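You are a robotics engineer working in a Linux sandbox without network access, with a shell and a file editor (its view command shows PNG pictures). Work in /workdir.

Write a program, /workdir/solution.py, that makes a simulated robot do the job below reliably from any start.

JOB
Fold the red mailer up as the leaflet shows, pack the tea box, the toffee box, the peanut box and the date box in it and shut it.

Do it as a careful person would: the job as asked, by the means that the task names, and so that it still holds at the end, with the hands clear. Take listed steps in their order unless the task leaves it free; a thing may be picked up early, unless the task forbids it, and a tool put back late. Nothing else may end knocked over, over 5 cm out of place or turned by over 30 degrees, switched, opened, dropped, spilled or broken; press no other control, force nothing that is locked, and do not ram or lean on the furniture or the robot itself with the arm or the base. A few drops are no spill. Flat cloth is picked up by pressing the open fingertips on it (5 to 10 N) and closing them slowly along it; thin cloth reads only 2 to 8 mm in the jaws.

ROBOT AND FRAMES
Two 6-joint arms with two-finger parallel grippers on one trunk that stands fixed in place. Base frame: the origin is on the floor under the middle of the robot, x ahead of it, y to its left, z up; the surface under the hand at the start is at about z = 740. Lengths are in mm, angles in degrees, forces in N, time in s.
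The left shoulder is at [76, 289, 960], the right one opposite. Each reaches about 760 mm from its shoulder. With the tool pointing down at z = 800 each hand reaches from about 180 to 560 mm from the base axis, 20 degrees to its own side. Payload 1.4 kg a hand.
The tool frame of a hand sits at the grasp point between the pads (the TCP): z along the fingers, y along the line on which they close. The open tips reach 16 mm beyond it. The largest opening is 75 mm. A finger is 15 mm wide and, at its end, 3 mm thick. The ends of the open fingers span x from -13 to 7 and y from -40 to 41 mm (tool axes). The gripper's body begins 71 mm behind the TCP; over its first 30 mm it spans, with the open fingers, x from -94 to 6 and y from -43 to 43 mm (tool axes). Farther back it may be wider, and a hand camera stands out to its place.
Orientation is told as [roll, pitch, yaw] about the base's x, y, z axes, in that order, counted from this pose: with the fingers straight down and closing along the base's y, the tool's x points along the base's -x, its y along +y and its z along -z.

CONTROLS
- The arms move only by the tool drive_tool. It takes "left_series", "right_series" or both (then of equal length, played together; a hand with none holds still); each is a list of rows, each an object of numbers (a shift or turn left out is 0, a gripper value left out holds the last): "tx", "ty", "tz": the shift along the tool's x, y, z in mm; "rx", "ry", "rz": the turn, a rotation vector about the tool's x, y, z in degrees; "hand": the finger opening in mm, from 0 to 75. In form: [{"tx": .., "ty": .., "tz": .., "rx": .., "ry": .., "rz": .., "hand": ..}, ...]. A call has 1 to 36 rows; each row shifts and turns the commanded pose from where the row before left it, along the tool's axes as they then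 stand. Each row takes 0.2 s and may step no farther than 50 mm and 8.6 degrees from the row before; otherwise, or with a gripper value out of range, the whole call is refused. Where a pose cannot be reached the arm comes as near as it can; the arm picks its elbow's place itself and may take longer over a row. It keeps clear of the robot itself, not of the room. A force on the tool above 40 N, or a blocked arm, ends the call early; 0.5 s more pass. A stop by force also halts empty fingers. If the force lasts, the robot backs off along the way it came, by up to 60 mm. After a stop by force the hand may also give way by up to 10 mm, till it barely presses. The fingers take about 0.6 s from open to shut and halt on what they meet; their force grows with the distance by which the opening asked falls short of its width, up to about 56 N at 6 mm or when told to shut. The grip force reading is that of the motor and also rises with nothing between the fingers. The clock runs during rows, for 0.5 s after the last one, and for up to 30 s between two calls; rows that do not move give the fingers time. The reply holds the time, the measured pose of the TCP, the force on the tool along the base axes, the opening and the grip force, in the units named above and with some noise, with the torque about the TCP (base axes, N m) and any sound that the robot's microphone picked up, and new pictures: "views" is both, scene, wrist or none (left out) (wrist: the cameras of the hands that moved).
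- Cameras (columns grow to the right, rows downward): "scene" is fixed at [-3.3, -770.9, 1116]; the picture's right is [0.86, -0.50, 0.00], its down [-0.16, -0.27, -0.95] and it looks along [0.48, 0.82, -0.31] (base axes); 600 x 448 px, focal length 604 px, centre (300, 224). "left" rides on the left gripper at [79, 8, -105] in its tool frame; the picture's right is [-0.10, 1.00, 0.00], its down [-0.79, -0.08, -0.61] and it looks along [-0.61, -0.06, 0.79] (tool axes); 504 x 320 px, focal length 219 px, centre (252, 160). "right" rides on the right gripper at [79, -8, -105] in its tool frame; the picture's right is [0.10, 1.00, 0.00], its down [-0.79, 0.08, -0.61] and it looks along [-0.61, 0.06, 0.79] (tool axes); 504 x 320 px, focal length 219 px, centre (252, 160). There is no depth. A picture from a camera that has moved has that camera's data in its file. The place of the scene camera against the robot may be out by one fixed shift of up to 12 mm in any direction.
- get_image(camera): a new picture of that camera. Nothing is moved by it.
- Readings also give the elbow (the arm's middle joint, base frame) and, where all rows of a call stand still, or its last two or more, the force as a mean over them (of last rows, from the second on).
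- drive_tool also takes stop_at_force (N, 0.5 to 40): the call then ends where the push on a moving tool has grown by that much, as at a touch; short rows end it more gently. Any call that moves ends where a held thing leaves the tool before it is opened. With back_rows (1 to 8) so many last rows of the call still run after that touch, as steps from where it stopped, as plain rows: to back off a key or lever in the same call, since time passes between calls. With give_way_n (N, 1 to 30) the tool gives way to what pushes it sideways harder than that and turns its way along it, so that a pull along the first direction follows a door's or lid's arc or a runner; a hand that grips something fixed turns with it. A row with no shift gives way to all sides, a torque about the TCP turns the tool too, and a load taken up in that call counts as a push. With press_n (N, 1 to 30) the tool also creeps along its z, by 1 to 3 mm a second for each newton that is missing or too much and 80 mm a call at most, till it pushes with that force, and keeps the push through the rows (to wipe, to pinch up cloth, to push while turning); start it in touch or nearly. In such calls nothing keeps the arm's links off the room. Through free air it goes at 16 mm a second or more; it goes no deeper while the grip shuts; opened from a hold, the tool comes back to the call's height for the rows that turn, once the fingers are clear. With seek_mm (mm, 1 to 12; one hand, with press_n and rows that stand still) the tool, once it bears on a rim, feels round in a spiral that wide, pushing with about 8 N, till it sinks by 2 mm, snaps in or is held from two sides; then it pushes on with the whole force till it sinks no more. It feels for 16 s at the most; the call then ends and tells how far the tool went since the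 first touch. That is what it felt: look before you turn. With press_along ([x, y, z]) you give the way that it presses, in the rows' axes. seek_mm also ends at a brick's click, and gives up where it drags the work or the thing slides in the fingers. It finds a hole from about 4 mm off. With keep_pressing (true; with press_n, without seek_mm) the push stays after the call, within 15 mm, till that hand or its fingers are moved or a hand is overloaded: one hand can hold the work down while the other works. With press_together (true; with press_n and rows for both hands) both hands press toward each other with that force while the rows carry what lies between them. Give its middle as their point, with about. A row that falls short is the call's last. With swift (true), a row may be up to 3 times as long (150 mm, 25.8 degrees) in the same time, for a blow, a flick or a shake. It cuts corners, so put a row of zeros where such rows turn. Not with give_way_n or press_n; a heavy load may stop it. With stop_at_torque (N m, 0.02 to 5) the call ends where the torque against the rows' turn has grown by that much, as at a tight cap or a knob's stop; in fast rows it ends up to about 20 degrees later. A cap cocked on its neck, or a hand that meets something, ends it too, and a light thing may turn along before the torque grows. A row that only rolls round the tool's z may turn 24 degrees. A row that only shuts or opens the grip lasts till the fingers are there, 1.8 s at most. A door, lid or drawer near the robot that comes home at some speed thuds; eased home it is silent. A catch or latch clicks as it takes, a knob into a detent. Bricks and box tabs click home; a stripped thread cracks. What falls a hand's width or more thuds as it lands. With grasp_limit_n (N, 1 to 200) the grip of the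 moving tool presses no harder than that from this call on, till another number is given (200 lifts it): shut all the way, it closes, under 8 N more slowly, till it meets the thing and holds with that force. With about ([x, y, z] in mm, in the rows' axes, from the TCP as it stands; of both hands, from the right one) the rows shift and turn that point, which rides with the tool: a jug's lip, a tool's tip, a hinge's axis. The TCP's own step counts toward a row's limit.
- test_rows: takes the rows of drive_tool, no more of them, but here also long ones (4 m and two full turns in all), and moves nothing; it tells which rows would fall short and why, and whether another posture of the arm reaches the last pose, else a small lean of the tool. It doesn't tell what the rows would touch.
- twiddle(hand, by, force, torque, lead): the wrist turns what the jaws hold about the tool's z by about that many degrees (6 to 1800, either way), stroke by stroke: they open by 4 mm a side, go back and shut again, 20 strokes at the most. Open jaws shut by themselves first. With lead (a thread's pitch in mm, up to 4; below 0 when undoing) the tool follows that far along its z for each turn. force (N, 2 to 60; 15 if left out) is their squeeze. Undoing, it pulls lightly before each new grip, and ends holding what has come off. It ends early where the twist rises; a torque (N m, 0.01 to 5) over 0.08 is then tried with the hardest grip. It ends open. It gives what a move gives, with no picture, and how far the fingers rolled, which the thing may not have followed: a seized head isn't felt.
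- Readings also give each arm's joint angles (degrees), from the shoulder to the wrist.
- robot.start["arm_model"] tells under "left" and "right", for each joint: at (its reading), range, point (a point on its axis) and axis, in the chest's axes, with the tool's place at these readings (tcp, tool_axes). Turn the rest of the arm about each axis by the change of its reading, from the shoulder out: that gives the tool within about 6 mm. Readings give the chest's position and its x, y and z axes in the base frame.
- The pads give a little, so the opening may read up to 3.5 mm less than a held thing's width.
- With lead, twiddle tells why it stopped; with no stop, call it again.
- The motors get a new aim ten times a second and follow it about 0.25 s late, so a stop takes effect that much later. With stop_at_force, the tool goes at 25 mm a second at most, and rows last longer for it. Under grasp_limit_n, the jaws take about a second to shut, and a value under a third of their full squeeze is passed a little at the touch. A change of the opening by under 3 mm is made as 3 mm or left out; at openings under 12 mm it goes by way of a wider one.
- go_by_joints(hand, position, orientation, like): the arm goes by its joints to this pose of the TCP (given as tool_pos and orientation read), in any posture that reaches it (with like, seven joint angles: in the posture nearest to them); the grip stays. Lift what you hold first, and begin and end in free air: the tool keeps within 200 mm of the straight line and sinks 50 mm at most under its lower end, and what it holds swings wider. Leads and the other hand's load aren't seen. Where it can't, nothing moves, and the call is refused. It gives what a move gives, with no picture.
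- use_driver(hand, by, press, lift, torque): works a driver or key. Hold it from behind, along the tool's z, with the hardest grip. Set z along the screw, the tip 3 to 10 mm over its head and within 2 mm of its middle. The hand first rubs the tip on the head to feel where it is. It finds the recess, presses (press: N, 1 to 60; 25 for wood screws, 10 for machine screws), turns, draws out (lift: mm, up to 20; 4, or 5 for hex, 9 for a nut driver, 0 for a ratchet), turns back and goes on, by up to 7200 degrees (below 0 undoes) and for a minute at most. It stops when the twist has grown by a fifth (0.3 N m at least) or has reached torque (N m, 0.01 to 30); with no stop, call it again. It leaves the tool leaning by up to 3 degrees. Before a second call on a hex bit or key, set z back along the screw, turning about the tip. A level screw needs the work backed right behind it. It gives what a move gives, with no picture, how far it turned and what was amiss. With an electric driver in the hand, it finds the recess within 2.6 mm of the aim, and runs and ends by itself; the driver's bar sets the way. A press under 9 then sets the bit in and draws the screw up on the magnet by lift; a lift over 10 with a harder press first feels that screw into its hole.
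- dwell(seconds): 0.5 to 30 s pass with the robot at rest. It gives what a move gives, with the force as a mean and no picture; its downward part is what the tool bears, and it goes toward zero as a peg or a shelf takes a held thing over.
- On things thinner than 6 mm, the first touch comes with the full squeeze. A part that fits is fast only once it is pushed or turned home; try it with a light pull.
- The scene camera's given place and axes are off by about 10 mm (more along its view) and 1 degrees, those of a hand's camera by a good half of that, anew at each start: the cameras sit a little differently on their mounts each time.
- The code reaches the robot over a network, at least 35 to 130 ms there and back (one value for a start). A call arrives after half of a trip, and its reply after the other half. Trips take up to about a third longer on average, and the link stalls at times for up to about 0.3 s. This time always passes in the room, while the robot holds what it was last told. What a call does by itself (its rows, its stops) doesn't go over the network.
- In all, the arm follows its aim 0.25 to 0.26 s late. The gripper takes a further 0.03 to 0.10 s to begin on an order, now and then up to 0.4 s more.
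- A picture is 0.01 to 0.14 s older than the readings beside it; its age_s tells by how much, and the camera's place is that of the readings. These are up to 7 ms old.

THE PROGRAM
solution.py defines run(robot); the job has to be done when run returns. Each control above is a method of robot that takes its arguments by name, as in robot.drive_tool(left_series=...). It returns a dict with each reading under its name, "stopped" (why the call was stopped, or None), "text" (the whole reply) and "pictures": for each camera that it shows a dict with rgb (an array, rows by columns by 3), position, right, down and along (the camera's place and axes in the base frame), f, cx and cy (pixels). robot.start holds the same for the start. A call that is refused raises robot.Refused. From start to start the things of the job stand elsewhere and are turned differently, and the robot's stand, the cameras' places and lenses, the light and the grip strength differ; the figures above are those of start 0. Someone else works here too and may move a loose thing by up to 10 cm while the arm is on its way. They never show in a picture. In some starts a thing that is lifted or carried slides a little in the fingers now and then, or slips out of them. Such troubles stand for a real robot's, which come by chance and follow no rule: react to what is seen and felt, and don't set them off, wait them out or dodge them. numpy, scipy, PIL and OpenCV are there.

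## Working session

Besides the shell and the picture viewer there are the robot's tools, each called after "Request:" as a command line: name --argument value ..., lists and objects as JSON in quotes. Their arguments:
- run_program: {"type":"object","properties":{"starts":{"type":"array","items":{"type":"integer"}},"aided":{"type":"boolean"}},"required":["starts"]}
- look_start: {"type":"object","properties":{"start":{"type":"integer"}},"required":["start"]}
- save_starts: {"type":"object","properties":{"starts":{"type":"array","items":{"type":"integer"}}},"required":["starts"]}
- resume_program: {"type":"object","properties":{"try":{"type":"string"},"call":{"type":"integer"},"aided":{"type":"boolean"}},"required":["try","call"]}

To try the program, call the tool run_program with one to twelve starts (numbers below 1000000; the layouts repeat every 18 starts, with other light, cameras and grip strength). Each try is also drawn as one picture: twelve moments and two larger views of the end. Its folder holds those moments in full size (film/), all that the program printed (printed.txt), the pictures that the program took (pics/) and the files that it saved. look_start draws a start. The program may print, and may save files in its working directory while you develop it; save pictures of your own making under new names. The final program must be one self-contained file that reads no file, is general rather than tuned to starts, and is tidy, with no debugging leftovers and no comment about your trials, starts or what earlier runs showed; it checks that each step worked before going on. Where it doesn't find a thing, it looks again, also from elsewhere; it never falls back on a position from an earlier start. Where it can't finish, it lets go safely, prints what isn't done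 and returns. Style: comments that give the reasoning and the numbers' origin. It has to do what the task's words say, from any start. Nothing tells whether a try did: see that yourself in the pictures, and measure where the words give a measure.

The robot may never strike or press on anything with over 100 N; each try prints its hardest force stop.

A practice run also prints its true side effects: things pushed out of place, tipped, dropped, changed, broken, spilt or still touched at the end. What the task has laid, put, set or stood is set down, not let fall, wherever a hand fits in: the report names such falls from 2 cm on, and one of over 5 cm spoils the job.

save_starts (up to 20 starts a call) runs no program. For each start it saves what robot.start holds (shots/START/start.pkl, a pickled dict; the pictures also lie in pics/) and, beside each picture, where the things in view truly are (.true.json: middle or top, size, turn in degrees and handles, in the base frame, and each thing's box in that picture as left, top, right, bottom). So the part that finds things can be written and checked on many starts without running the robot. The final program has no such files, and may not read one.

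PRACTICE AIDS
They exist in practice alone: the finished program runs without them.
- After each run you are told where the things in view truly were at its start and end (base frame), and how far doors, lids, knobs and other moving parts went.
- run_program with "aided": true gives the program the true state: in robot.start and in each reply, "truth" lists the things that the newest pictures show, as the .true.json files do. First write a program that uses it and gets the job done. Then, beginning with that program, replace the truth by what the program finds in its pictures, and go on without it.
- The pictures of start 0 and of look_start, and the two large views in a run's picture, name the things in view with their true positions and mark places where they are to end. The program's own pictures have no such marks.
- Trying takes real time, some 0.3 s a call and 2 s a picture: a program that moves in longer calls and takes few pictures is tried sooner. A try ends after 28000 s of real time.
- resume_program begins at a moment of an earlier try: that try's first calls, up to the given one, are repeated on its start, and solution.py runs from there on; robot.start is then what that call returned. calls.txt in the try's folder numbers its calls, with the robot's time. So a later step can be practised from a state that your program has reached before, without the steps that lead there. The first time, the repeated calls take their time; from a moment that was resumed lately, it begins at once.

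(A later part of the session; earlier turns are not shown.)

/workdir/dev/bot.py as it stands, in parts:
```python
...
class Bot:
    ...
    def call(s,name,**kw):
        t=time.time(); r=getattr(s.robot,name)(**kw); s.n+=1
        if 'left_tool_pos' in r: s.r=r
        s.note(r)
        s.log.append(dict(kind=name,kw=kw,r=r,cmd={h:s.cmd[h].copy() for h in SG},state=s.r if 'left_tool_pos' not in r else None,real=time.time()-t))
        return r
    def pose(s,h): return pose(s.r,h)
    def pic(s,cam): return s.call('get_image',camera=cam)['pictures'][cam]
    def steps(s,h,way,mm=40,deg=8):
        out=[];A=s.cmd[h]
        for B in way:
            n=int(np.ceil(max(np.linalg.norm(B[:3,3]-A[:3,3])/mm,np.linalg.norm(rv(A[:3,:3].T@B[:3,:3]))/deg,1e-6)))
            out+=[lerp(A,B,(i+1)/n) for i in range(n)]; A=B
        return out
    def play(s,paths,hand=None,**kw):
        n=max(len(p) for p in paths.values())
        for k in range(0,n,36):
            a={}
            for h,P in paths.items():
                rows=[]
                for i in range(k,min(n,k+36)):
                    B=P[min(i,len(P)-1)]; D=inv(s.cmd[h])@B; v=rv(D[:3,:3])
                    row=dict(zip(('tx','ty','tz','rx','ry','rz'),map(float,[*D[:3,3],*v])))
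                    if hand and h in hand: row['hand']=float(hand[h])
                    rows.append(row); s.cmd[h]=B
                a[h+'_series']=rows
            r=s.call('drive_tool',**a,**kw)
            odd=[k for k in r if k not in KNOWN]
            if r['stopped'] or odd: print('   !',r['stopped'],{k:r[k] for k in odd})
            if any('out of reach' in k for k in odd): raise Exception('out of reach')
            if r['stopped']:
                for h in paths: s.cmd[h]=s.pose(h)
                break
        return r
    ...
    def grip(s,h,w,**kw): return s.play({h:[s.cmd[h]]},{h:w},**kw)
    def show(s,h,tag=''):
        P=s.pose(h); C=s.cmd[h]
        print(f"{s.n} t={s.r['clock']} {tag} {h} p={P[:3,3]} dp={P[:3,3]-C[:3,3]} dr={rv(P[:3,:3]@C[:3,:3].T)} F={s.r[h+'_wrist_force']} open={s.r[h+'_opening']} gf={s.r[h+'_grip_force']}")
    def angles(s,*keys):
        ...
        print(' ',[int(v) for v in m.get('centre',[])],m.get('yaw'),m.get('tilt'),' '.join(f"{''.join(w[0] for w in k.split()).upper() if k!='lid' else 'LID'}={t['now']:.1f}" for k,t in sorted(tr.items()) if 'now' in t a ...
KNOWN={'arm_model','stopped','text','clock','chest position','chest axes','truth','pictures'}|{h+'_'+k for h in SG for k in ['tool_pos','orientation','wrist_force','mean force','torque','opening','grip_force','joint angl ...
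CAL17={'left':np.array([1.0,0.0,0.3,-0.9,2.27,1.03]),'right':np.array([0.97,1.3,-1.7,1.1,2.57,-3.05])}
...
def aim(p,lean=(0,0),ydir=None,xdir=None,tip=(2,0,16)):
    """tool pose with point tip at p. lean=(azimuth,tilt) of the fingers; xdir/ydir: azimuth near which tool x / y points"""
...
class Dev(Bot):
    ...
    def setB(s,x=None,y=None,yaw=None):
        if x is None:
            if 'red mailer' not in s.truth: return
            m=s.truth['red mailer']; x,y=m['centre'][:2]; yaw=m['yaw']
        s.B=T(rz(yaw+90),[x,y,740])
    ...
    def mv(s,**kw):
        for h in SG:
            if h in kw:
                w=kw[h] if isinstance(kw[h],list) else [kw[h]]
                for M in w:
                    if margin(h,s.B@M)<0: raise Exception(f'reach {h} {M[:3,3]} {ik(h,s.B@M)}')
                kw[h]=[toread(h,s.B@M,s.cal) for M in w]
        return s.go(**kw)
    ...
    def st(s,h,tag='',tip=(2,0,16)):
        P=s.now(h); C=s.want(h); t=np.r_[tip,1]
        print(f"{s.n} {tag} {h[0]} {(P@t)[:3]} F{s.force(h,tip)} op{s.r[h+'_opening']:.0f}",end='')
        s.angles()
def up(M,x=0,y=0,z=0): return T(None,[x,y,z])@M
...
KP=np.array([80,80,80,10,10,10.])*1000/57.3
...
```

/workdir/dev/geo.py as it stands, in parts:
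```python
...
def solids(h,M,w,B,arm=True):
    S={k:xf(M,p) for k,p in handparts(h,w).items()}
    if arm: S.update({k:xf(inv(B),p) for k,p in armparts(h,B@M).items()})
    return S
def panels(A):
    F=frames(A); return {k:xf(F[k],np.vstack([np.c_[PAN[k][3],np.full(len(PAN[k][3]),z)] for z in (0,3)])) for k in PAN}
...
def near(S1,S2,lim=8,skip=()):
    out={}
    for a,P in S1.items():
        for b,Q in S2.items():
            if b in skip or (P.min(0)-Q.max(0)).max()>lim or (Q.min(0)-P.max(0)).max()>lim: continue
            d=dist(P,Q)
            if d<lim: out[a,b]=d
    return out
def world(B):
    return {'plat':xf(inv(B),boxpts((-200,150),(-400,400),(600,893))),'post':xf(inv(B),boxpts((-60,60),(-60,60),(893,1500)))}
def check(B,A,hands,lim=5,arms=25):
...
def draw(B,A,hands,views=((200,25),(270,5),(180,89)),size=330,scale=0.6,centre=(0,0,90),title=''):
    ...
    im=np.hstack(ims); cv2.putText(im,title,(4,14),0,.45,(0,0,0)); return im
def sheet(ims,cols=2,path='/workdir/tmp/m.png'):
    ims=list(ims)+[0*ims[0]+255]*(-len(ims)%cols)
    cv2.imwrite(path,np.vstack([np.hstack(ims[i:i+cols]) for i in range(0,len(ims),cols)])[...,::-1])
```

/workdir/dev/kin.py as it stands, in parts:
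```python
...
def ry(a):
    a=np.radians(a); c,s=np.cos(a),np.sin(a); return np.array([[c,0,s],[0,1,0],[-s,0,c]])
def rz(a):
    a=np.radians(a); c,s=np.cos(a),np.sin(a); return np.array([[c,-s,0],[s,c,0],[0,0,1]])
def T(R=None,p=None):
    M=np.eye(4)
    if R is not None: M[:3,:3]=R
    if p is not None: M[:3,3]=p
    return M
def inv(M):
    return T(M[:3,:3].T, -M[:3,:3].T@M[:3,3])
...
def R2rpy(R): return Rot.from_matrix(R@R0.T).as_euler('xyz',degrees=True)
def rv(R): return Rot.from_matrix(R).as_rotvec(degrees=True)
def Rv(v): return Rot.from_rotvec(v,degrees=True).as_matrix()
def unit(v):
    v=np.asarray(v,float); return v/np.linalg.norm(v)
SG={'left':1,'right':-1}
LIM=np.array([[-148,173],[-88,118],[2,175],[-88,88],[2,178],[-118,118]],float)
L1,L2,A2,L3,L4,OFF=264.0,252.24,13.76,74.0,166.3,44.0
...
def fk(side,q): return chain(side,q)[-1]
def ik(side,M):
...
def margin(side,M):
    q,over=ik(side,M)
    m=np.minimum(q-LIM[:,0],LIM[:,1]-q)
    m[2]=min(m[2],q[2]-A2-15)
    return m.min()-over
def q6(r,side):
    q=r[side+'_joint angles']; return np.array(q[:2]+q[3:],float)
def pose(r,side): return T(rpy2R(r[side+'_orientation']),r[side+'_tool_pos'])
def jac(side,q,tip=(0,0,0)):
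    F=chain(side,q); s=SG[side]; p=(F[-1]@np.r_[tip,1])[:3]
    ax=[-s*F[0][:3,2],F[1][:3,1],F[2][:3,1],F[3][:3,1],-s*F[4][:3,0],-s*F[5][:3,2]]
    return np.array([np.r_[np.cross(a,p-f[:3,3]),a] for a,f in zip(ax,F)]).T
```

```bash
cd /workdir && cat >> dev/bot.py <<'E'
def wrench(b,h,M,*FP):
    """command pose that makes the tool at M exert forces F (mailer frame) at tool points P"""
    q,_=ik(h,b.B@M); tau=sum(jac(h,q,P)[:3].T@(b.B[:3,:3]@np.array(F,float)) for F,P in FP)
    return inv(b.B)@fk(h,q+tau/KP)
def pry(b,h,E,az,r,sg,lean=0,top=45,N=15,sq=8,gap=4):
    """E edge point, az inward direction, r flap depth; sg: +1 if tool y points inward"""
    e=rz(az)@[1.,0,0]; n=np.array([0,0,1.]); k=np.cross(e,n); E=np.r_[E,0.]
    d=75-gap-r; I=E+(75-gap)*e+3*n
    def at(th,w=None,extra=0):
        t=np.radians(th); D=np.array([d+r*np.cos(t),r*np.sin(t)-3]); w=w or np.hypot(*D); rho=np.degrees(np.arctan2(D[1],D[0]))+extra
        y=sg*e; z=-n; R=np.array([np.cross(y,z),y,z]).T
        R=Rv(-k*rho)@Rv(e*lean)@R
        x=7 if R[2,0]<-0.03 else -3 if R[2,0]>0.03 else 2
        ti=np.array([x,sg*w/2,16]); to=np.array([x,-sg*w/2,16])
        return T(R,I-R@ti),ti,to
    M,ti,to=at(0,75)
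    b.mv(**{h:[up(M,z=40),up(M,z=8)]},hand={h:75})
    b.mv(**{h:wrench(b,h,M,([0,0,-N*.7],ti),([0,0,-N*.3],to))},mm=10); b.st(h,'press',to)
    M,ti,to=at(0)
    b.mv(**{h:[wrench(b,h,M,([0,0,-N*.8],ti),([0,0,-N*.2],to))]*5},hand={h:0},grasp_limit_n=sq); b.st(h,'squeeze',to); print(b.r[h+'_opening'],b.r[h+'_grip_force'])
    for th in (10,25,top):
        M,ti,to=at(th)
        b.mv(**{h:wrench(b,h,M,([0,0,-N-2],ti),([0,0,2],to))},deg=4); b.st(h,th,to)
    b.grip(h,75); b.mv(**{h:[M,up(M,z=40)]},mm=20); b.st(h,'free',to)
E
cat > solution.py <<'E'
import sys; sys.path.insert(0,'/workdir/dev')
from bot import *
@session
def run(b):
    b.mv(left=aim([0,250,150],(0,10),xdir=180))
    pry(b,'right',(-111.8,-35),0,60.3,1,lean=15,top=36)
    b.setB(); b.mv(right=aim([0,-100,100],(0,10),xdir=180))
    pry(b,'right',(20,-218),90,60,1,lean=0,top=50)
    b.setB()
    pry(b,'right',(172,-132),90,50,1,lean=-25,top=55)
    b.pic('scene')
E
./dry
```

```text
  File "/workdir/solution.py", line 6, in run
    if margin(h,s.B@M)<0: raise Exception(f'reach {h} {M[:3,3]} {ik(h,s.B@M)}')
Exception: reach right [-79.  -36.2  57.6] (array([ 35.3,  29.7, 116.3,  23.2,  79.2, 126.2]), 0)
dry time 1.8000000000000003
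```

```bash
cd /workdir && sed -i 's/60.3,1,lean=15/60.3,-1,lean=15/; s/lean=-25,top=55/lean=-40,top=45/' solution.py && ./dry
```

```text
  File "/workdir/solution.py", line 8, in run
    if margin(h,s.B@M)<0: raise Exception(f'reach {h} {M[:3,3]} {ik(h,s.B@M)}')
Exception: reach right [  17.8 -149.8  -22.8] (array([ 31.8,  93.3,  15.2,  91.9, 119.8,  42.2]), 0)
dry time 24.400000000000002
```

```bash
cd /workdir && sed -i 's/lean=0,top=50/lean=-25,top=48/' solution.py && ./dry
```

```text
  File "/workdir/solution.py", line 10, in run
    if margin(h,s.B@M)<0: raise Exception(f'reach {h} {M[:3,3]} {ik(h,s.B@M)}')
Exception: reach right [ 110.7 -100.6  -53.8] (array([ 34.5,  90.3,  25.7,  54.3, 126.1,  13.9]), 0)
dry time 38.00000000000001
```

```bash
cd /workdir && sed -i '/172,-132/d' solution.py && ./dry
```

```text
dry time 28.6
```

Request:
run_program --starts '[17]' --aided true

```text
start 17: the program ran to its end; ended at 31 s after 19 calls; force stops 0; side effects: none; picture: runs/021_start17/film.png
truly, at the start (base frame, mm): red mailer middle [432.0, 25.0, 741.0], turned -90.0 degrees; tea box middle [442.0, 459.0, 749.0], turned -10.0 degrees; red mailer inside top [436.0, 25.0, 743.0], turned -90.0 degrees; toffee box middle [561.0, 333.0, 749.0], turned 17.0 degrees; peanut box middle [483.0, -364.0, 749.0], turned -113.0 degrees; date box middle [665.0, -302.0, 749.0], turned 169.0 degrees; red mailer left front ear middle [352.0, 137.0, 741.0], turned to -0.0 degrees (shut 90.0, open 0.0); red mailer front wall middle [351.0, 25.0, 741.0], turned to 0.0 degrees (shut 90.0, open 0.0); red mailer left outer wall middle [433.0, 149.0, 741.0], turned to -0.0 degrees (shut 90.0, open 0.0); red mailer left wall top middle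 [433.0, 182.0, 741.0], turned to -0.0 degrees (shut 90.0, open 0.0); red mailer left inner wall middle [433.0, 215.0, 741.0], turned to -0.0 degrees (shut 90.0, open 0.0); red mailer left back ear middle [513.0, 137.0, 741.0], turned to 0.0 degrees (shut 90.0, open 0.0); red mailer right front ear middle [351.0, -88.0, 741.0], turned to -0.0 degrees (shut 90.0, open 0.0); red mailer back wall middle [514.0, 24.0, 741.0], turned to -0.0 degrees (shut 90.0, open 0.0); red mailer right outer wall middle [432.0, -99.0, 741.0], turned to -0.0 degrees (shut 90.0, open 0.0); red mailer left lid wing middle [595.0, 128.0, 741.0], turned to 0.0 degrees (shut 90.0, open 0.0)
truly, at the end (base frame, mm): red mailer middle [437.0, 27.0, 742.0], turned -87.0 degrees; tea box middle [442.0, 459.0, 749.0], turned -10.0 degrees; red mailer inside top [441.0, 28.0, 743.0], turned -87.0 degrees; toffee box middle [561.0, 333.0, 749.0], turned 17.0 degrees; peanut box middle [483.0, -364.0, 749.0], turned -113.0 degrees; date box middle [665.0, -302.0, 749.0], turned 169.0 degrees; red mailer right wall top middle [445.0, -130.0, 742.0], turned to 0.4 degrees (shut 90.0, open 0.0); red mailer right inner wall middle [447.0, -163.0, 744.0], turned to 4.3 degrees (shut 90.0, open 0.0); red mailer right outer wall middle [443.0, -96.0, 742.0], turned to -0.0 degrees (shut 90.0, open 0.0); red mailer right back ear middle [523.0, -81.0, 742.0], turned to 0.0 degrees (shut 90.0, open 0.0); red mailer right front ear middle [363.0, -89.0, 745.0], turned to 0.0 degrees (shut 90.0, open 0.0); red mailer right lid wing middle [605.0, -69.0, 742.0], turned to 0.0 degrees (shut 90.0, open 0.0); red mailer left inner wall middle [427.0, 218.0, 742.0], turned to -0.0 degrees (shut 90.0, open 0.0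); red mailer back wall middle [519.0, 32.0, 742.0], turned to -0.0 degrees (shut 90.0, open 0.0); red mailer left wall top middle [429.0, 185.0, 742.0], turned to -0.0 degrees (shut 90.0, open 0.0); red mailer front wall middle [356.0, 23.0, 745.0], turned to 6.7 degrees (shut 90.0, open 0.0)
truly, parts that move: red mailer left front ear turns from 90 (shut) to 0 (open) degrees: -0 at the start, -0 to -0 on the way, 0 at the end; red mailer front wall turns from 90 (shut) to 0 (open) degrees: 0 at the start, 0 to 22.8 on the way, 6.7 at the end; red mailer left outer wall turns from 90 (shut) to 0 (open) degrees: -0 at the start, -0 to -0 on the way, 0 at the end; red mailer left wall top turns from 90 (shut) to 0 (open) degrees: -0 at the start, -0 to -0 on the way, -0 at the end; red mailer left inner wall turns from 90 (shut) to 0 (open) degrees: -0 at the start, -0 to -0 on the way, -0 at the end; red mailer left back ear turns from 90 (shut) to 0 (open) degrees: 0 at the start, 0 to 0 on the way, 0 at the end; red mailer right front ear turns from 90 (shut) to 0 (open) degrees: -0 at the start, -0 to -0 on the way, 0 at the end; red mailer back wall turns from 90 (shut) to 0 (open) degrees: -0 at the start, -0.1 to -0 on the way, -0 at the end
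```

```bash
cd /workdir && ./o
```

```text
3 press r [-124.8  -42.4   -2.2] F[ -3.    1.1 -12.6] op75  [432, 25, 742] -90.0 0 
4 squeeze r [-119.5  -42.    -2.6] F[ -3.5   1.1 -11.8] op62  [431, 25, 742] -90.0 0 
61.9 9.6
5 10 r [-119.4  -43.1    7.2] F[ -4.2   1.3 -10.1] op62  [431, 25, 741] -90.0 0 FW=9.0
6 25 r [-114.4  -43.5   21.3] F[-2.8  1.5 -9.3] op61  [431, 25, 741] -90.0 0 FW=22.8
7 36 r [-103.8  -40.3   24.4] F[-1.8  0.9 -8.8] op35  [431, 25, 742] -90.0 0 FW=6.6
9 free r [-103.9  -33.7   72.8] F[ 1.2 -0.7  1.3] op75  [436, 28, 742] -87.0 0 FW=6.6
12 press r [   5.4 -228.1   -4.3] F[  0.8  -2.3 -14.3] op75  [436, 27, 742] -88.0 0 FW=6.6
13 squeeze r [   4.8 -224.3   -3.9] F[  0.9  -2.5 -14.7] op72  [436, 27, 742] -87.0 0 FW=6.7
71.8 10.0
14 10 r [   4.5 -223.4    6.3] F[  0.3  -3.7 -11.1] op71  [436, 27, 742] -87.0 0 FW=6.7 RIW=4.7 RWT=4.5
15 25 r [   4.9 -217.4   22. ] F[  0.5  -2.9 -10.1] op71  [436, 27, 742] -87.0 0 FW=6.7 RIW=11.9 RWT=11.6
16 48 r [   7.2 -199.3   35.7] F[  0.8  -1.9 -10.2] op48  [436, 26, 742] -87.0 0 FW=6.7 RIW=4.3
18 free r [  20.1 -199.4   83.5] F[-0.6  0.3 -0.3] op75  [437, 27, 742] -87.0 0 FW=6.7 RIW=4.3
```

```bash
cd /workdir && cat > tmp/lag.py <<'E'
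import sys,pickle,glob; sys.path.insert(0,'/workdir/dev')
from bot import *
np.set_printoptions(precision=2,suppress=True,linewidth=170)
D={h:[] for h in SG}
for d in ('003','014','015','002'):
    try: log=pickle.load(open(glob.glob(f'runs/{d}*')[0]+'/log.pkl','rb'))
    except Exception as e: continue
    for e in log:
        if e['kind']!='drive_tool' or e['r']['stopped']: continue
        for h in SG:
            rows=e['kw'].get(h+'_series')
            if not rows: continue
            C=e['cmd'][h]; v=[rows[-1].get(k,0) for k in ('tx','ty','tz','rx','ry','rz')]
            P=C@inv(T(Rv(v[3:]),v[:3])); qc=ik(h,C)[0]; dq=qc-ik(h,P)[0]; q=ik(h,pose(e['r'],h))[0]
            if pose(e['r'],h)[2,3]>790 and abs(qc-q).max()<3: D[h].append(np.r_[dq,qc-q,q])
for h in SG:
    A=np.array(D[h]); print(h,len(A))
    for j in range(6):
        s=''
        for lo,hi in ((-99,-2),(-2,-.4),(.4,2),(2,99)):
            m=(A[:,j]>lo)&(A[:,j]<hi)
            if m.any(): s+=f' [{lo},{hi}] n{m.sum()} {A[m,6+j].mean():.2f}±{A[m,6+j].std():.2f}'
        print(j+1,s)
E
python3 tmp/lag.py
```

```text
left 25
1  [-99,-2] n3 0.13±0.22 [-2,-0.4] n7 -0.08±0.07 [0.4,2] n4 0.20±0.07 [2,99] n2 0.10±0.05
2  [-2,-0.4] n9 -0.28±0.18 [0.4,2] n4 0.22±0.15 [2,99] n6 0.52±0.17
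3  [-99,-2] n8 -0.43±0.34 [0.4,2] n9 0.08±0.23 [2,99] n2 0.31±0.05
4  [-99,-2] n4 -0.47±0.12 [-2,-0.4] n6 -0.07±0.34 [0.4,2] n2 0.17±0.00 [2,99] n5 0.14±0.26
5  [-99,-2] n2 -0.27±0.05 [-2,-0.4] n3 -0.23±0.12 [0.4,2] n1 0.43±0.00 [2,99] n1 0.16±0.00
6  [-99,-2] n10 -0.17±0.18 [-2,-0.4] n2 -0.31±0.04 [0.4,2] n1 -0.02±0.00 [2,99] n6 0.21±0.07
right 27
1  [-99,-2] n1 -0.12±0.00 [-2,-0.4] n9 -0.13±0.07 [0.4,2] n5 0.10±0.08 [2,99] n3 -0.04±0.10
2  [-2,-0.4] n14 -0.54±0.15 [0.4,2] n5 0.26±0.15 [2,99] n4 0.45±0.15
3  [-99,-2] n6 -0.36±0.25 [-2,-0.4] n7 -0.25±0.22 [0.4,2] n5 0.01±0.15 [2,99] n3 0.16±0.23
4  [-99,-2] n5 -0.21±0.18 [-2,-0.4] n5 -0.17±0.18 [0.4,2] n10 0.16±0.22 [2,99] n5 0.14±0.28
5  [-99,-2] n2 -0.20±0.07 [-2,-0.4] n3 -0.16±0.18 [0.4,2] n5 0.26±0.10 [2,99] n1 0.03±0.00
6  [-99,-2] n8 -0.17±0.10 [-2,-0.4] n4 -0.10±0.19 [0.4,2] n3 0.19±0.02 [2,99] n5 0.16±0.11
```

```bash
cd /workdir && cat > dev/core.py <<'E'
import pickle, time, os, sys, glob
import numpy as np
from kin import *
np.set_printoptions(precision=1,suppress=True,linewidth=170)
KP=np.radians([80,80,80,10,10,10.])*1000
STICK=np.array([.12,.42,.28,.22,.24,.18])
CAL17={'left':np.array([1.0,0.0,0.3,-0.9,2.27,1.03]),'right':np.array([0.97,1.3,-1.7,1.1,2.57,-3.05])}
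TIP=np.array([2,0,16.])
KNOWN={'arm_model','stopped','text','clock','chest position','chest axes','truth','pictures'}|{h+'_'+k for h in SG for k in ['tool_pos','orientation','wrist_force','mean force','torque','opening','grip_force','joint angles','elbow']}|{h+" joints allow a turn about the tool's z of" for h in SG}
def V(*a): return np.array(a,float)
def dirn(az): return V(np.cos(np.radians(az)),np.sin(np.radians(az)),0)
def axes(z,x=None,y=None):
    z=unit(z)
    if x is not None: x=unit(x-z*(x@z)); y=np.cross(z,x)
    else: y=unit(y-z*(y@z)); x=np.cross(y,z)
    return np.array([x,y,z]).T
def lean(az,tilt,xdir=None,ydir=None):
    z=rz(az)@ry(-tilt)@V(0,0,-1)
    return axes(z,x=dirn(xdir)) if xdir is not None else axes(z,y=dirn(ydir))
def slerp(A,B,t): return A@Rv(t*rv(A.T@B))
class Way:
    """tool point `tip` at p, tool axes R, pushing with F"""
    def __init__(s,p,R,F=(0,0,0),tip=TIP,A=None):
        s.p=np.array(p,float); s.R=R; s.F=np.array(F,float); s.tip=np.array(tip,float); s.A=A
    @property
    def M(s): return T(s.R,s.p-s.R@s.tip)
    def to(s,B): return Way(B[:3,:3]@s.p+B[:3,3],B[:3,:3]@s.R,B[:3,:3]@s.F,s.tip,s.A)
    def by(s,x=0,y=0,z=0,F=(0,0,0),A=None): return Way(s.p+[x,y,z],s.R,F,s.tip,A)
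    def mirror(s):
        m=np.diag([1.,-1,1]); A=s.A and {({'L':'R','R':'L'}.get(k[0],k[0])+k[1:] if len(k)==3 and k!='LID' else k):v for k,v in s.A.items()}
        return Way(m@s.p,m@s.R@m,m@s.F,m@s.tip,A)
    def mix(s,o,t): return Way(s.p+t*(o.p-s.p),slerp(s.R,o.R,t),s.F+t*(o.F-s.F),s.tip+t*(o.tip-s.tip))
OTHER={'left':'right','right':'left'}
class Rig:
    def __init__(s,robot,state=None):
        s.robot=robot; s.r=robot.start; s.log=[dict(kind='start',r=robot.start)]; s.n=0; s.truth={}; s.A={}; s.hist=[]
        s.cal=CAL17; s.B=T(rz(-.17),[432.26,24.56,740]); s.dry=hasattr(robot,'dry'); s.ims=[]; s.base=0
        s.q={h:ik(h,pose(s.r,h))[0] for h in SG}; s.lead={h:np.zeros(6) for h in SG}
        s.goal={h:s.at(h) for h in SG}
        if state: s.__dict__.update(state)
        s.note(robot.start)
    def state(s): return pickle.loads(pickle.dumps({k:getattr(s,k) for k in ('q','lead','goal','B','A','cal')}))
    def save(s):
        pickle.dump(s.log,open('log.pkl','wb')); pickle.dump(s.hist,open('hist.pkl','wb'))
    def mark(s,name):
        s.hist.append((name,s.base+s.n,s.state())); print('== mark',name,s.base+s.n)
    def note(s,r):
        for t in r.get('truth') or []:
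            k=t['name'].replace('red mailer ',''); s.truth[k]=t
            if 'now' in t: s.A['LID' if k=='lid' else ''.join(w[0] for w in k.split()).upper()]=t['now']
    def call(s,name,**kw):
        r=getattr(s.robot,name)(**kw); s.n+=1
        if 'left_tool_pos' in r: s.r=r
        s.note(r); s.log.append(dict(kind=name,kw=kw,r=r,q=dict(s.q),B=s.B,state=s.r if 'left_tool_pos' not in r else None))
        return r
    def pic(s,cam): return s.call('get_image',camera=cam)['pictures'][cam]
    def fix(s):
        m=s.truth.get('red mailer')
        if m and not s.dry: s.B=T(rz(m['yaw']+90),[*m['centre'][:2],740])
    def qread(s,h): return ik(h,pose(s.r,h))[0]
    def at(s,h,tip=TIP):
        M=fk(h,s.qread(h)+s.cal[h]); return Way(M[:3,:3]@tip+M[:3,3],M[:3,:3],tip=tip)
    def now(s,h,tip=None): return s.at(h,s.goal[h].tip if tip is None else np.array(tip,float)).to(inv(s.B))
    def want(s,h): return s.goal[h].to(inv(s.B))
    def force(s,h):
        q=s.qread(h); tau=(s.q[h]-q-s.lead[h])*KP; W=1/(STICK*KP)
        return s.B[:3,:3].T@np.linalg.lstsq(jac(h,q+s.cal[h],s.goal[h].tip)[:3].T*W[:,None],tau*W,rcond=None)[0]
    def joints(s,h,w):
        q,over=ik(h,w.M); c=q-s.cal[h]+jac(h,q,w.tip)[:3].T@w.F/KP
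        if over>0 or (c<LIM[:,0]+1).any() or (c>LIM[:,1]-1).any() or c[2]<A2+4: raise Exception(f'reach {h} {w.to(inv(s.B)).p} {c} {over}')
        return c
    def move(s,grip=None,mm=40,deg=8,wait=0,**kw):
        Q={}; P={}
        for h in SG:
            if h not in kw: continue
            ws=kw.pop(h); ws=ws if isinstance(ws,list) else [ws]; P[h]=ws
            a=s.goal[h]; qs=[s.joints(h,a)]
            for w in ws:
                w=w.to(s.B); D=inv(fk(h,qs[-1]))@fk(h,s.joints(h,w))
                n=int(np.ceil(max(np.linalg.norm(D[:3,3])/mm,np.linalg.norm(rv(D[:3,:3]))/deg,.01)))
                qs+=[s.joints(h,a.mix(w,(i+1)/n)) for i in range(n)]; a=w
            Q[h]=np.array(qs); s.goal[h]=a
        for h in grip or {}:
            if h not in Q: Q[h]=np.array([s.joints(h,s.goal[h])]*2)
        if s.dry: s.drycheck(P,grip or {})
        N=max(len(q) for q in Q.values())-1; rows={}
        for h,q in Q.items():
            t=np.r_[np.linspace(0,len(q)-1,N+1),[len(q)]*wait]; q=np.array([np.interp(t,np.arange(len(q)),c) for c in q.T]).T; rows[h]=[]
            for a,c in zip(q,q[1:]):
                s.lead[h]=np.clip(s.lead[h]+2*(c-a),-STICK,STICK); D=inv(fk(h,s.q[h]))@fk(h,c+s.lead[h]); s.q[h]=c+s.lead[h]
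                row=dict(zip(('tx','ty','tz','rx','ry','rz'),map(float,[*D[:3,3],*rv(D[:3,:3])])))
                k=max(np.linalg.norm(D[:3,3])/50,np.linalg.norm(rv(D[:3,:3]))/8.6)
                if k>1: raise Exception(f'row too long {k}')
                if grip and h in grip: row['hand']=float(grip[h])
                rows[h].append(row)
        for k in range(0,N+wait,36):
            r=s.call('drive_tool',**{h+'_series':R[k:k+36] for h,R in rows.items()},**kw)
            odd=[k for k in r if k not in KNOWN]
            if r['stopped'] or odd: print('   !',r['stopped'],{k:str(r[k])[:150] for k in odd})
            if r['stopped'] or any('out of reach' in k for k in odd): raise Exception('stopped')
        return r
    def drycheck(s,P,grip):
        import geo
        for h,ws in P.items():
            for w in ws:
                if w.A is None: continue
                s.A.update(w.A); H={k:((w if k==h else s.want(k)).M,grip.get(k,s.r[k+'_opening'])) for k in SG}
                m=geo.check(s.B,s.A,H); print('#',w.A,w.p,m); s.ims.append((s.B,dict(s.A),H,str(w.A)))
    def st(s,h,tag='',*keys):
        if s.dry: return
        w=s.now(h); m=s.truth.get('red mailer',{}); new={t['name'] for t in s.r.get('truth') or []}
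        ch={k:v for k,v in s.A.items() if abs(v-s.__dict__.setdefault('shown',{}).get(k,0))>.7 or k in keys}; s.shown.update(ch)
        print(s.base+s.n,tag,h[0],w.p,'F',s.force(h),f"op{s.r[h+'_opening']:.0f}",[int(v) for v in m.get('centre',[])],m.get('yaw'),m.get('tilt') or '',' '.join(f'{k}={v:.0f}' for k,v in sorted(ch.items())))
def session(fn,run_no=None,mark=None,cls=None):
    def run(robot):
        import traceback
        old=sys.stdout; sys.stdout=open('out.txt','w',buffering=1); st=None; base=0
        if run_no:
            _,base,st=[e for e in pickle.load(open(glob.glob(f'/workdir/runs/{run_no:03d}_*')[0]+'/hist.pkl','rb')) if e[0]==mark][-1]
        b=(cls or Rig)(robot,st); b.base=base; robot_b.append(b)
        try: fn(b)
        except Exception as e: print('Exception',e,[f'{f.name}:{f.lineno}' for f in traceback.extract_tb(e.__traceback__)[1:]])
        finally:
            b.mark('end'); b.save(); sys.stdout=old
    return run
robot_b=[]
E
cat > dry <<'E'
#!/usr/bin/env python3
import sys,os,pickle; sys.path.insert(0,'/workdir/dev'); sys.path.insert(0,'/workdir')
from core import *
class Fake:
    Refused=Exception; dry=True
    def __init__(s,st): s.start=st; s.r=dict(st); s.r['pictures']={}; s.t=0
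    def drive_tool(s,**kw):
        b=robot_b[0]
        for h in SG:
            for row in kw.get(h+'_series',[]):
                if 'hand' in row: s.r[h+'_opening']=row['hand']
            M=fk(h,ik(h,b.goal[h].M)[0]-b.cal[h]); s.r[h+'_tool_pos']=list(M[:3,3]); s.r[h+'_orientation']=list(R2rpy(M[:3,:3]))
        s.t+=.6+.2*max(len(kw.get(h+'_series',[])) for h in SG); s.r['clock']=round(s.t,1)
        return dict(s.r)
    def dwell(s,seconds): s.t+=seconds; return dict(s.r)
    def get_image(s,camera): return dict(pictures={camera:s.start['pictures'][camera]},stopped=None)
import solution
os.chdir('/workdir/tmp')
f=Fake(pickle.load(open('/workdir/shots/17/start.pkl','rb'))); solution.run(f)
print('\n'.join(l[:220] for l in open('out.txt').read().splitlines() if not l.startswith('==')).replace('np.float64','')); print('dry time',round(f.t))
if len(sys.argv)>1:
    import geo; I=robot_b[0].ims
    geo.sheet([geo.draw(*I[int(i)][:3],title=I[int(i)][3],size=280,scale=.52) for i in sys.argv[1:]])
E
cat > dev/steps.py <<'E'
from core import *
def drag(b,x,y=0):
    c=V(55,0,3); R=lean(-40,25,ydir=50); w=Way(c,R); d=inv(b.B)@V(x,y,740,1)
    b.move(left=[w.by(z=40),w.by(z=5)],right=Way((-30,-200,130),lean(30,25,xdir=-120)),grip={'left':0})
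    b.move(left=[w.by(F=(0,0,-2)),w.by(F=(0,0,-7)),w.by(d[0],d[1],F=V(0,0,-7)+3*unit([d[0],d[1],0])),w.by(d[0],d[1],F=(0,0,-1)),w.by(d[0],d[1],30)],mm=10)
    b.st('left','dragged')
    if b.dry: b.B=T(None,[x,y,740])
    b.fix()
def hold(b,h,w,N=18,**kw):
    b.move(**{h:[w.by(z=50),w.by(z=8,A={})]},grip={h:0,**kw.pop('grip',{})},**kw)
    b.move(**{h:[w.by(F=(0,0,-1.5)),w.by(F=(0,0,-N))]},mm=12); b.st(h,'hold')
def back_wall(b):
    H=Way((-30,5,3),lean(-35,50,xdir=55))
    e=dirn(160.4); k=dirn(70.4); op=50
    R0_=Rv(-k*-12)@axes(np.sin(np.radians(35))*k-V(0,0,np.cos(np.radians(35))),y=-e if 0 else e*-1)
    if R0_[2,0]>0: R0_=R0_@rz(180)
    tip=V(7,-np.sign(R0_[:,1]@e)*op/2,16); E=V(196,-105,0)
    print('#',R0_[:,2],tip)
    w=Way(E,R0_,tip=tip); toH=unit((H.p-E)*[1,1,0])
    hold(b,'left',H,right=w.by(*(-6*e)[:2],30),grip={'right':op})
    b.move(right=[w.by(*(-5*e)[:2],5,A={}),w.by(*(-5*e)[:2],F=(0,0,-3))],mm=8); b.st('right','touch')
    b.move(right=[w.by(F=4*e+V(0,0,-3)),w.by(F=5*toH+V(0,0,-2))],mm=6); b.st('right','pre')
    R90=lean(90,55,xdir=-90)
    def at(a):
        G=ry(-a); r=np.interp(a,[25,60],[144.5,115]); N=np.interp(a,[25,70],[5,0]); Ft=np.interp(a,[0,10],[0,1.5])
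        R=slerp(R0_,R90,np.clip((a-10)/80,0,1)) if a<=90 else ry(90-a)@R90
        return Way(V(51.5,0,1.5)+G@V(r,-100 if a>40 else -105,-1.5),R,G@(N*toH+V(0,0,Ft)),tip,{'BW':min(a,140)})
    for seg in ((5,15),(25,35),(45,60),(75,90),(105,120),(135,148)):
        b.move(right=[at(a) for a in seg],mm=14); b.st('right',seg[-1])
    b.call('dwell',seconds=3); b.st('right','held'); b.pic('scene')
    w=at(82); w.F*=0
    b.move(right=[at(120),at(100),w,w.by(0,-80,40,A={})],mm=25); b.st('right','free')
E
cat > solution.py <<'E'
import sys; sys.path.insert(0,'/workdir/dev')
from steps import *
@session
def run(b):
    drag(b,400); b.mark('canon')
    back_wall(b); b.mark('back')
E
./dry 1 5 9 13
```

```text
# [ 0.   0.6 -0.8] [  7. -25.  16.]
Exception reach right [ 201.7 -107.    30. ] [ 12.7  81.8  15.5  69.9  52.5 -46. ] 0.03645038780064169 ['run:6', 'back_wall:20', 'hold:10', 'move:79', 'joints:70']
dry time 7Traceback (most recent call last):
  File "/workdir/./dry", line 23, in <module>
    geo.sheet([geo.draw(*I[int(i)][:3],title=I[int(i)][3],size=280,scale=.52) for i in sys.argv[1:]])
                         ~^^^^^^^^
IndexError: list index out of range
```

```bash
cd /workdir && cat > tmp/g3.py <<'E'
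import sys; sys.path.insert(0,'/workdir/dev')
from core import *
e=dirn(160.4); k=dirn(70.4)
for xc,yaw in ((400,0),(385,0),(400,-10),(400,-20)):
  for t in (-10,0,10):
    s=f'{xc} {yaw} tilt {t}:'
    for L in (30,38,45):
        R=Rv(k*t)@axes(np.sin(np.radians(L))*k-V(0,0,np.cos(np.radians(L))),y=e)
        if R[2,0]>0: R=R@rz(180)
        w=Way((201,-107,0),R,tip=(7,-np.sign(R[:,1]@e)*25,16)).to(T(rz(yaw),[xc,0,740]))
        q,o=ik('right',w.M); s+=f'  L{L} q3={q[2]:.0f} over={o:.0f}'
    print(s, R[:,2]@e)
E
python3 tmp/g3.py
```

```text
400 0 tilt -10:  L30 q3=73 over=0  L38 q3=82 over=0  L45 q3=88 over=0 -0.12278780396897265
400 0 tilt 0:  L30 q3=55 over=0  L38 q3=67 over=0  L45 q3=75 over=0 1.9710341663589645e-16
400 0 tilt 10:  L30 q3=14 over=3  L38 q3=45 over=0  L45 q3=58 over=0 0.12278780396897304
385 0 tilt -10:  L30 q3=79 over=0  L38 q3=87 over=0  L45 q3=93 over=0 -0.12278780396897265
385 0 tilt 0:  L30 q3=64 over=0  L38 q3=74 over=0  L45 q3=81 over=0 1.9710341663589645e-16
385 0 tilt 10:  L30 q3=38 over=0  L38 q3=56 over=0  L45 q3=66 over=0 0.12278780396897304
400 -10 tilt -10:  L30 q3=87 over=0  L38 q3=95 over=0  L45 q3=101 over=0 -0.12278780396897265
400 -10 tilt 0:  L30 q3=75 over=0  L38 q3=85 over=0  L45 q3=92 over=0 1.9710341663589645e-16
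400 -10 tilt 10:  L30 q3=58 over=0  L38 q3=71 over=0  L45 q3=81 over=0 0.12278780396897304
400 -20 tilt -10:  L30 q3=98 over=0  L38 q3=107 over=0  L45 q3=113 over=0 -0.12278780396897265
400 -20 tilt 0:  L30 q3=90 over=0  L38 q3=99 over=0  L45 q3=107 over=0 1.9710341663589645e-16
400 -20 tilt 10:  L30 q3=79 over=0  L38 q3=90 over=0  L45 q3=99 over=0 0.12278780396897304
```

```bash
cd /workdir && python3 - <<'E'
s=open('dev/steps.py').read()
s=s.replace("R0_=Rv(-k*-12)@axes(np.sin(np.radians(35))*k-V(0,0,np.cos(np.radians(35))),y=-e if 0 else e*-1)","R0_=Rv(k*6)@axes(np.sin(np.radians(40))*k-V(0,0,np.cos(np.radians(40))),y=e)").replace("    print('#',R0_[:,2],tip)\n","")
open('dev/steps.py','w').write(s)
E
./dry 1 5 9 13
```

```text
# {} [-30.   5.  11.] l.j4-plat:3
# {} [ 200.7 -106.7    5. ] l.f-0-base:-2 l.f-0-FW:5 l.j4-plat:-1
# {'BW': 5} [ 195.6 -105.    12.6] l.f-0-base:-2 l.f-0-FW:5 l.j4-plat:-1 r.f-0-RLW:0
# {'BW': 15} [ 191.5 -105.    37.5] l.f-0-base:-2 l.f-0-FW:5 l.j4-plat:-1 r.f-0-RLW:0
# {'BW': 25} [ 183.1 -105.    61.2] l.f-0-base:-2 l.f-0-FW:5 l.j4-plat:-1 r.f-0-RLW:0
# {'BW': 35} [ 163.8 -105.    78.3] l.f-0-base:-2 l.f-0-FW:5 l.j4-plat:-1 r.f-0-RLW:-5
# {'BW': 45} [ 142.8 -100.    90.7] l.f-0-base:-2 l.f-0-FW:5 l.j4-plat:-1 r.f-0-RLW:-5
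# {'BW': 60} [ 110.3 -100.   100.3] l.f-0-base:-2 l.f-0-FW:5 l.j4-plat:-1 r.f-0-RLW:-5
# {'BW': 75} [  82.7 -100.   112.2] l.f-0-base:-2 l.f-0-FW:5 l.j4-plat:-1 r.f-1-RLW:-7
# {'BW': 90} [  53.  -100.   116.5] l.f-0-base:-2 l.f-0-FW:5 l.j4-plat:-1 r.f-1-RLW:-0
# {'BW': 105} [  23.2 -100.   113. ] l.f-0-base:-2 l.f-0-FW:5 l.j4-plat:-1 r.f-1-RLW:-0
# {'BW': 120} [  -4.7 -100.   101.8] l.f-0-base:-2 l.f-0-FW:5 l.j4-plat:-1 r.f-0-RLW:0
Exception reach right [ -45.2 -100.    63.7] [  26.1   57.8  170.3 -115.3   56.3  -70.3] 0 ['run:6', 'back_wall:28', 'move:79', 'joints:70']
dry time 26Traceback (most recent call last):
  File "/workdir/./dry", line 23, in <module>
    geo.sheet([geo.draw(*I[int(i)][:3],title=I[int(i)][3],size=280,scale=.52) for i in sys.argv[1:]])
                         ~^^^^^^^^
IndexError: list index out of range
```

View /workdir/tmp/m.png

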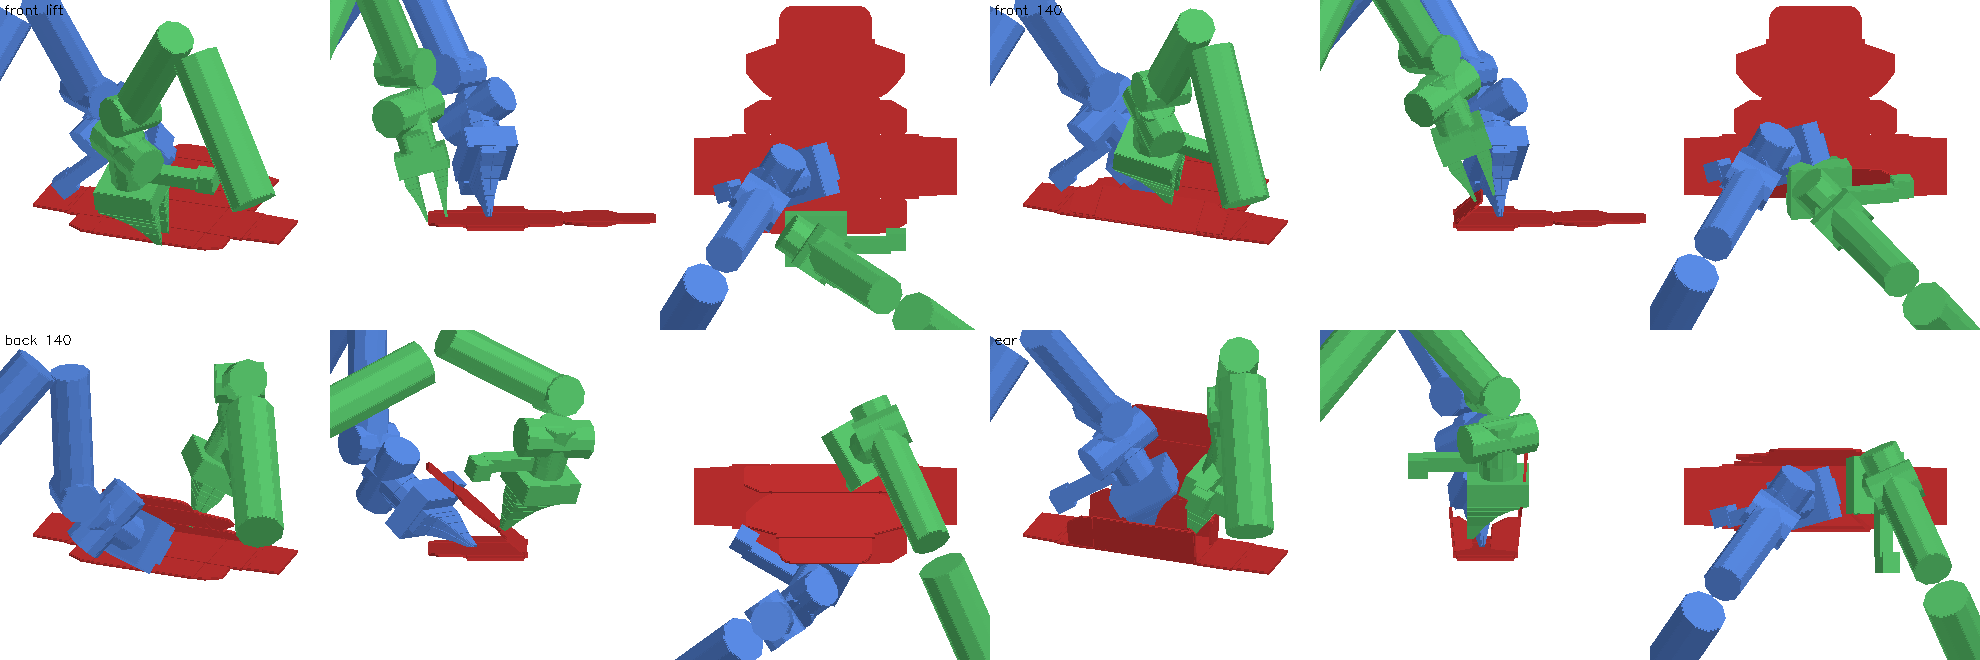

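```bash
cd /workdir && cat >> dev/geo.py <<'E'
def clearance(B,As,h,M,w,other=None,skip=(),lim=30):
    """least clearance (capped) of a hand to panels in the states As, platform, table, joint limits and the other arm"""
    S=solids(h,M,w,B); c={'lim':margin(h,B@M)*2}
    for A in As:
        for (a,b),d in near(S,panels(A),lim).items():
            if b in skip and a[0]=='f' and a[-1]=='0': continue
            c[a+'-'+b]=min(d,c.get(a+'-'+b,99))
    for (a,b),d in near(S,world(B),lim).items(): c[a+'-'+b]=d
    for k,P in S.items():
        if k[-1]!='0': c[k+'-table']=P[:,2].min()-(18 if k[0]!='f' else -5)
    for o in other or []:
        for (a,b),d in near(S,solids('left' if h=='right' else 'right',*o,B),lim+15).items(): c[a+'-o.'+b]=min(d-15,c.get(a+'-o.'+b,99))
    return sorted((round(v),k) for k,v in c.items())[:4]
def search(f,x0,sd,n=150,seed=0):
    rng=np.random.default_rng(seed); x=np.array(x0,float); sc=lambda c:-np.log(sum(np.exp(-min(v,40)/4) for v,_ in c))*4; best=f(x)
    for i in range(n):
        y=x+np.array(sd)*rng.normal(size=len(x))*(1-i/n*.8)*(rng.random(len(x))<.6); c=f(y)
        if c and sc(c)>sc(best): x,best=y,c
    return x.round(),best
E
sed -i 's/boxpts((-200,150)/boxpts((-200,140)/' dev/geo.py
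cat > tmp/g4.py <<'E'
import sys; sys.path.insert(0,'/workdir/dev')
from core import *; from geo import *
B=T(None,[400,0,740])
def f(x):
    if x[0]<-35 or not -10<x[1]<45: return None
    w=Way((x[0],x[1],4),lean(x[2],x[3],xdir=x[4]))
    return clearance(B,[{'BW':142}],'left',w.M,0,skip=('base','FW'))
for x0 in ([-30,5,-40,50,55],[-30,5,-40,45,140],[-30,5,-40,45,-100]):
    print(search(f,x0,[5,10,10,5,15],200))
E
time python3 tmp/g4.py
```

```text
(array([-34., -10., -10.,  52.,  83.]), [(0, 'body-table'), (5, 'body-TF'), (6, 'body-LID'), (11, 'f-1-FW')])
(array([   1.,   15., -107.,    6.,  174.]), [(-11, 'f+1-BW'), (-10, 'f-1-BW'), (-8, 'f+0-BW'), (-8, 'f-0-BW')])
(array([-35.,  44.,  -9.,  53., -98.]), [(-2, 'body-table'), (1, 'body-LLW'), (3, 'j4-plat'), (3, 'lim')])
real	0m10.489s
user	0m10.510s
sys	0m0.120s
```

```bash
cd /workdir && python3 - <<'E'
s=open('dev/steps.py').read()
s=s.replace("H=Way((-30,5,3),lean(-35,50,xdir=55))","H=Way((-18,0,3),lean(-35,42,xdir=70))")
s=s.replace("R90=lean(90,55,xdir=-90)","R90=lean(90,50,xdir=-90)").replace("ry(90-a)@R90","ry((90-a)*.25)@R90")
s=s.replace("""(105,120),(135,148)):
        b.move(right=[at(a) for a in seg],mm=14); b.st('right',seg[-1])
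""","""(105,122)):
        b.move(right=[at(a) for a in seg],mm=14); b.st('right',seg[-1])
    b.move(left=[H.by(z=5),H.by(-30,60,25,A={}),H.by(-20,200,60,A={})],mm=25); b.st('right','alone')
    b.move(right=[at(132),at(145).by(F=(0,0,-3),A={'BW':140})],mm=10); b.st('right','down')
""")
open('dev/steps.py','w').write(s)
E
./dry 1 8 11 15
```

```text
# {} [-18.   0.  11.] 
# {} [ 200.7 -106.7    5. ] l.f-0-base:-2
# {'BW': 5} [ 195.6 -105.    12.6] l.f-0-base:-2 r.f-0-RLW:0
# {'BW': 15} [ 191.5 -105.    37.5] l.f-0-base:-2 r.f-0-RLW:0
# {'BW': 25} [ 183.1 -105.    61.2] l.f-0-base:-2 r.f-0-RLW:0
# {'BW': 35} [ 163.8 -105.    78.3] l.f-0-base:-2 r.f-0-RLW:-5
# {'BW': 45} [ 142.8 -100.    90.7] l.f-0-base:-2 r.f-0-RLW:-5
# {'BW': 60} [ 110.3 -100.   100.3] l.f-0-base:-2 r.f-0-RLW:-5
# {'BW': 75} [  82.7 -100.   112.2] l.f-0-base:-2 r.f-1-RLW:-6
# {'BW': 90} [  53.  -100.   116.5] l.f-0-base:-2 r.f-1-RLW:-0
# {'BW': 105} [  23.2 -100.   113. ] l.f-0-base:-2 r.f-0-RLW:-0
# {'BW': 122} [  -8.2 -100.    99.8] l.f-0-base:-2 r.f-0-RLW:-0
# {} [-48.  60.  28.] r.f-0-RLW:0
# {} [-38. 200.  63.] r.f-0-RLW:0
# {'BW': 132} [ -24.3 -100.    88. ] r.f-0-RLW:-0
# {'BW': 140} [ -41.8 -100.    68.7] r.f-0-RLW:-10
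# {'BW': 120} [  -4.7 -100.   101.8] r.f-0-RLW:0
# {'BW': 100} [  33. -100.  115.] r.f-0-RLW:-0
# {'BW': 82} [  69.  -100.   115.2] r.f-0-RLW:-4
# {} [  69.  -180.   155.2] 
dry time 37
```

Request:
run_program --starts '[17]' --aided true

```text
start 17: the program ran to its end; ended at 37 s after 16 calls; force stops 0; side effects: none; picture: runs/022_start17/film.png
truly, at the start (base frame, mm): red mailer middle [432.0, 25.0, 741.0], turned -90.0 degrees; tea box middle [442.0, 459.0, 749.0], turned -10.0 degrees; red mailer inside top [436.0, 25.0, 743.0], turned -90.0 degrees; toffee box middle [561.0, 333.0, 749.0], turned 17.0 degrees; peanut box middle [483.0, -364.0, 749.0], turned -113.0 degrees; date box middle [665.0, -302.0, 749.0], turned 169.0 degrees; red mailer left front ear middle [352.0, 137.0, 741.0], turned to -0.0 degrees (shut 90.0, open 0.0); red mailer front wall middle [351.0, 25.0, 741.0], turned to 0.0 degrees (shut 90.0, open 0.0); red mailer left outer wall middle [433.0, 149.0, 741.0], turned to -0.0 degrees (shut 90.0, open 0.0); red mailer left wall top middle [433.0, 182.0, 741.0], turned to -0.0 degrees (shut 90.0, open 0.0); red mailer left inner wall middle [433.0, 215.0, 741.0], turned to -0.0 degrees (shut 90.0, open 0.0); red mailer left back ear middle [513.0, 137.0, 741.0], turned to 0.0 degrees (shut 90.0, open 0.0); red mailer right front ear middle [351.0, -88.0, 741.0], turned to -0.0 degrees (shut 90.0, open 0.0); red mailer back wall middle [514.0, 24.0, 741.0], turned to -0.0 degrees (shut 90.0, open 0.0); red mailer right outer wall middle [432.0, -99.0, 741.0], turned to -0.0 degrees (shut 90.0, open 0.0); red mailer left lid wing middle [595.0, 128.0, 741.0], turned to 0.0 degrees (shut 90.0, open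 0.0)
truly, at the end (base frame, mm): red mailer middle [412.0, 3.0, 742.0], turned -90.0 degrees; tea box middle [442.0, 459.0, 749.0], turned -10.0 degrees; red mailer inside top [416.0, 3.0, 743.0], turned -90.0 degrees; toffee box middle [561.0, 333.0, 749.0], turned 17.0 degrees; peanut box middle [483.0, -364.0, 749.0], turned -113.0 degrees; date box middle [665.0, -302.0, 749.0], turned 169.0 degrees; red mailer left inner wall middle [411.0, 194.0, 742.0], turned to -0.0 degrees (shut 90.0, open 0.0); red mailer left wall top middle [411.0, 161.0, 742.0], turned to 0.0 degrees (shut 90.0, open 0.0); red mailer left front ear middle [331.0, 115.0, 742.0], turned to 0.0 degrees (shut 90.0, open 0.0); red mailer left outer wall middle [411.0, 127.0, 742.0], turned to 0.0 degrees (shut 90.0, open 0.0); red mailer right inner wall middle [414.0, -188.0, 742.0], turned to -0.0 degrees (shut 90.0, open 0.0); red mailer right wall top middle [413.0, -155.0, 742.0], turned to -0.0 degrees (shut 90.0, open 0.0); red mailer left back ear middle [492.0, 116.0, 742.0], turned to 0.0 degrees (shut 90.0, open 0.0); red mailer right outer wall middle [413.0, -121.0, 742.0], turned to 0.0 degrees (shut 90.0, open 0.0); red mailer right back ear middle [494.0, -109.0, 742.0], turned to 0.0 degrees (shut 90.0, open 0.0); red mailer right front ear middle [332.0, -110.0, 742.0], turned to 0.0 degrees (shut 90.0, open 0.0)
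truly, parts that move: red mailer left front ear turns from 90 (shut) to 0 (open) degrees: -0 at the start, -0 to -0 on the way, 0 at the end; red mailer front wall turns from 90 (shut) to 0 (open) degrees: 0 at the start, 0 to 0 on the way, 0 at the end; red mailer left outer wall turns from 90 (shut) to 0 (open) degrees: -0 at the start, -0 to -0 on the way, 0 at the end; red mailer left wall top turns from 90 (shut) to 0 (open) degrees: -0 at the start, -0 to -0 on the way, 0 at the end; red mailer left inner wall turns from 90 (shut) to 0 (open) degrees: -0 at the start, -0 to -0 on the way, -0 at the end; red mailer left back ear turns from 90 (shut) to 0 (open) degrees: 0 at the start, 0 to 0 on the way, 0 at the end; red mailer right front ear turns from 90 (shut) to 0 (open) degrees: -0 at the start, -0 to -0 on the way, 0 at the end; red mailer back wall turns from 90 (shut) to 0 (open) degrees: -0 at the start, -0 to -0 on the way, -0 at the end
```

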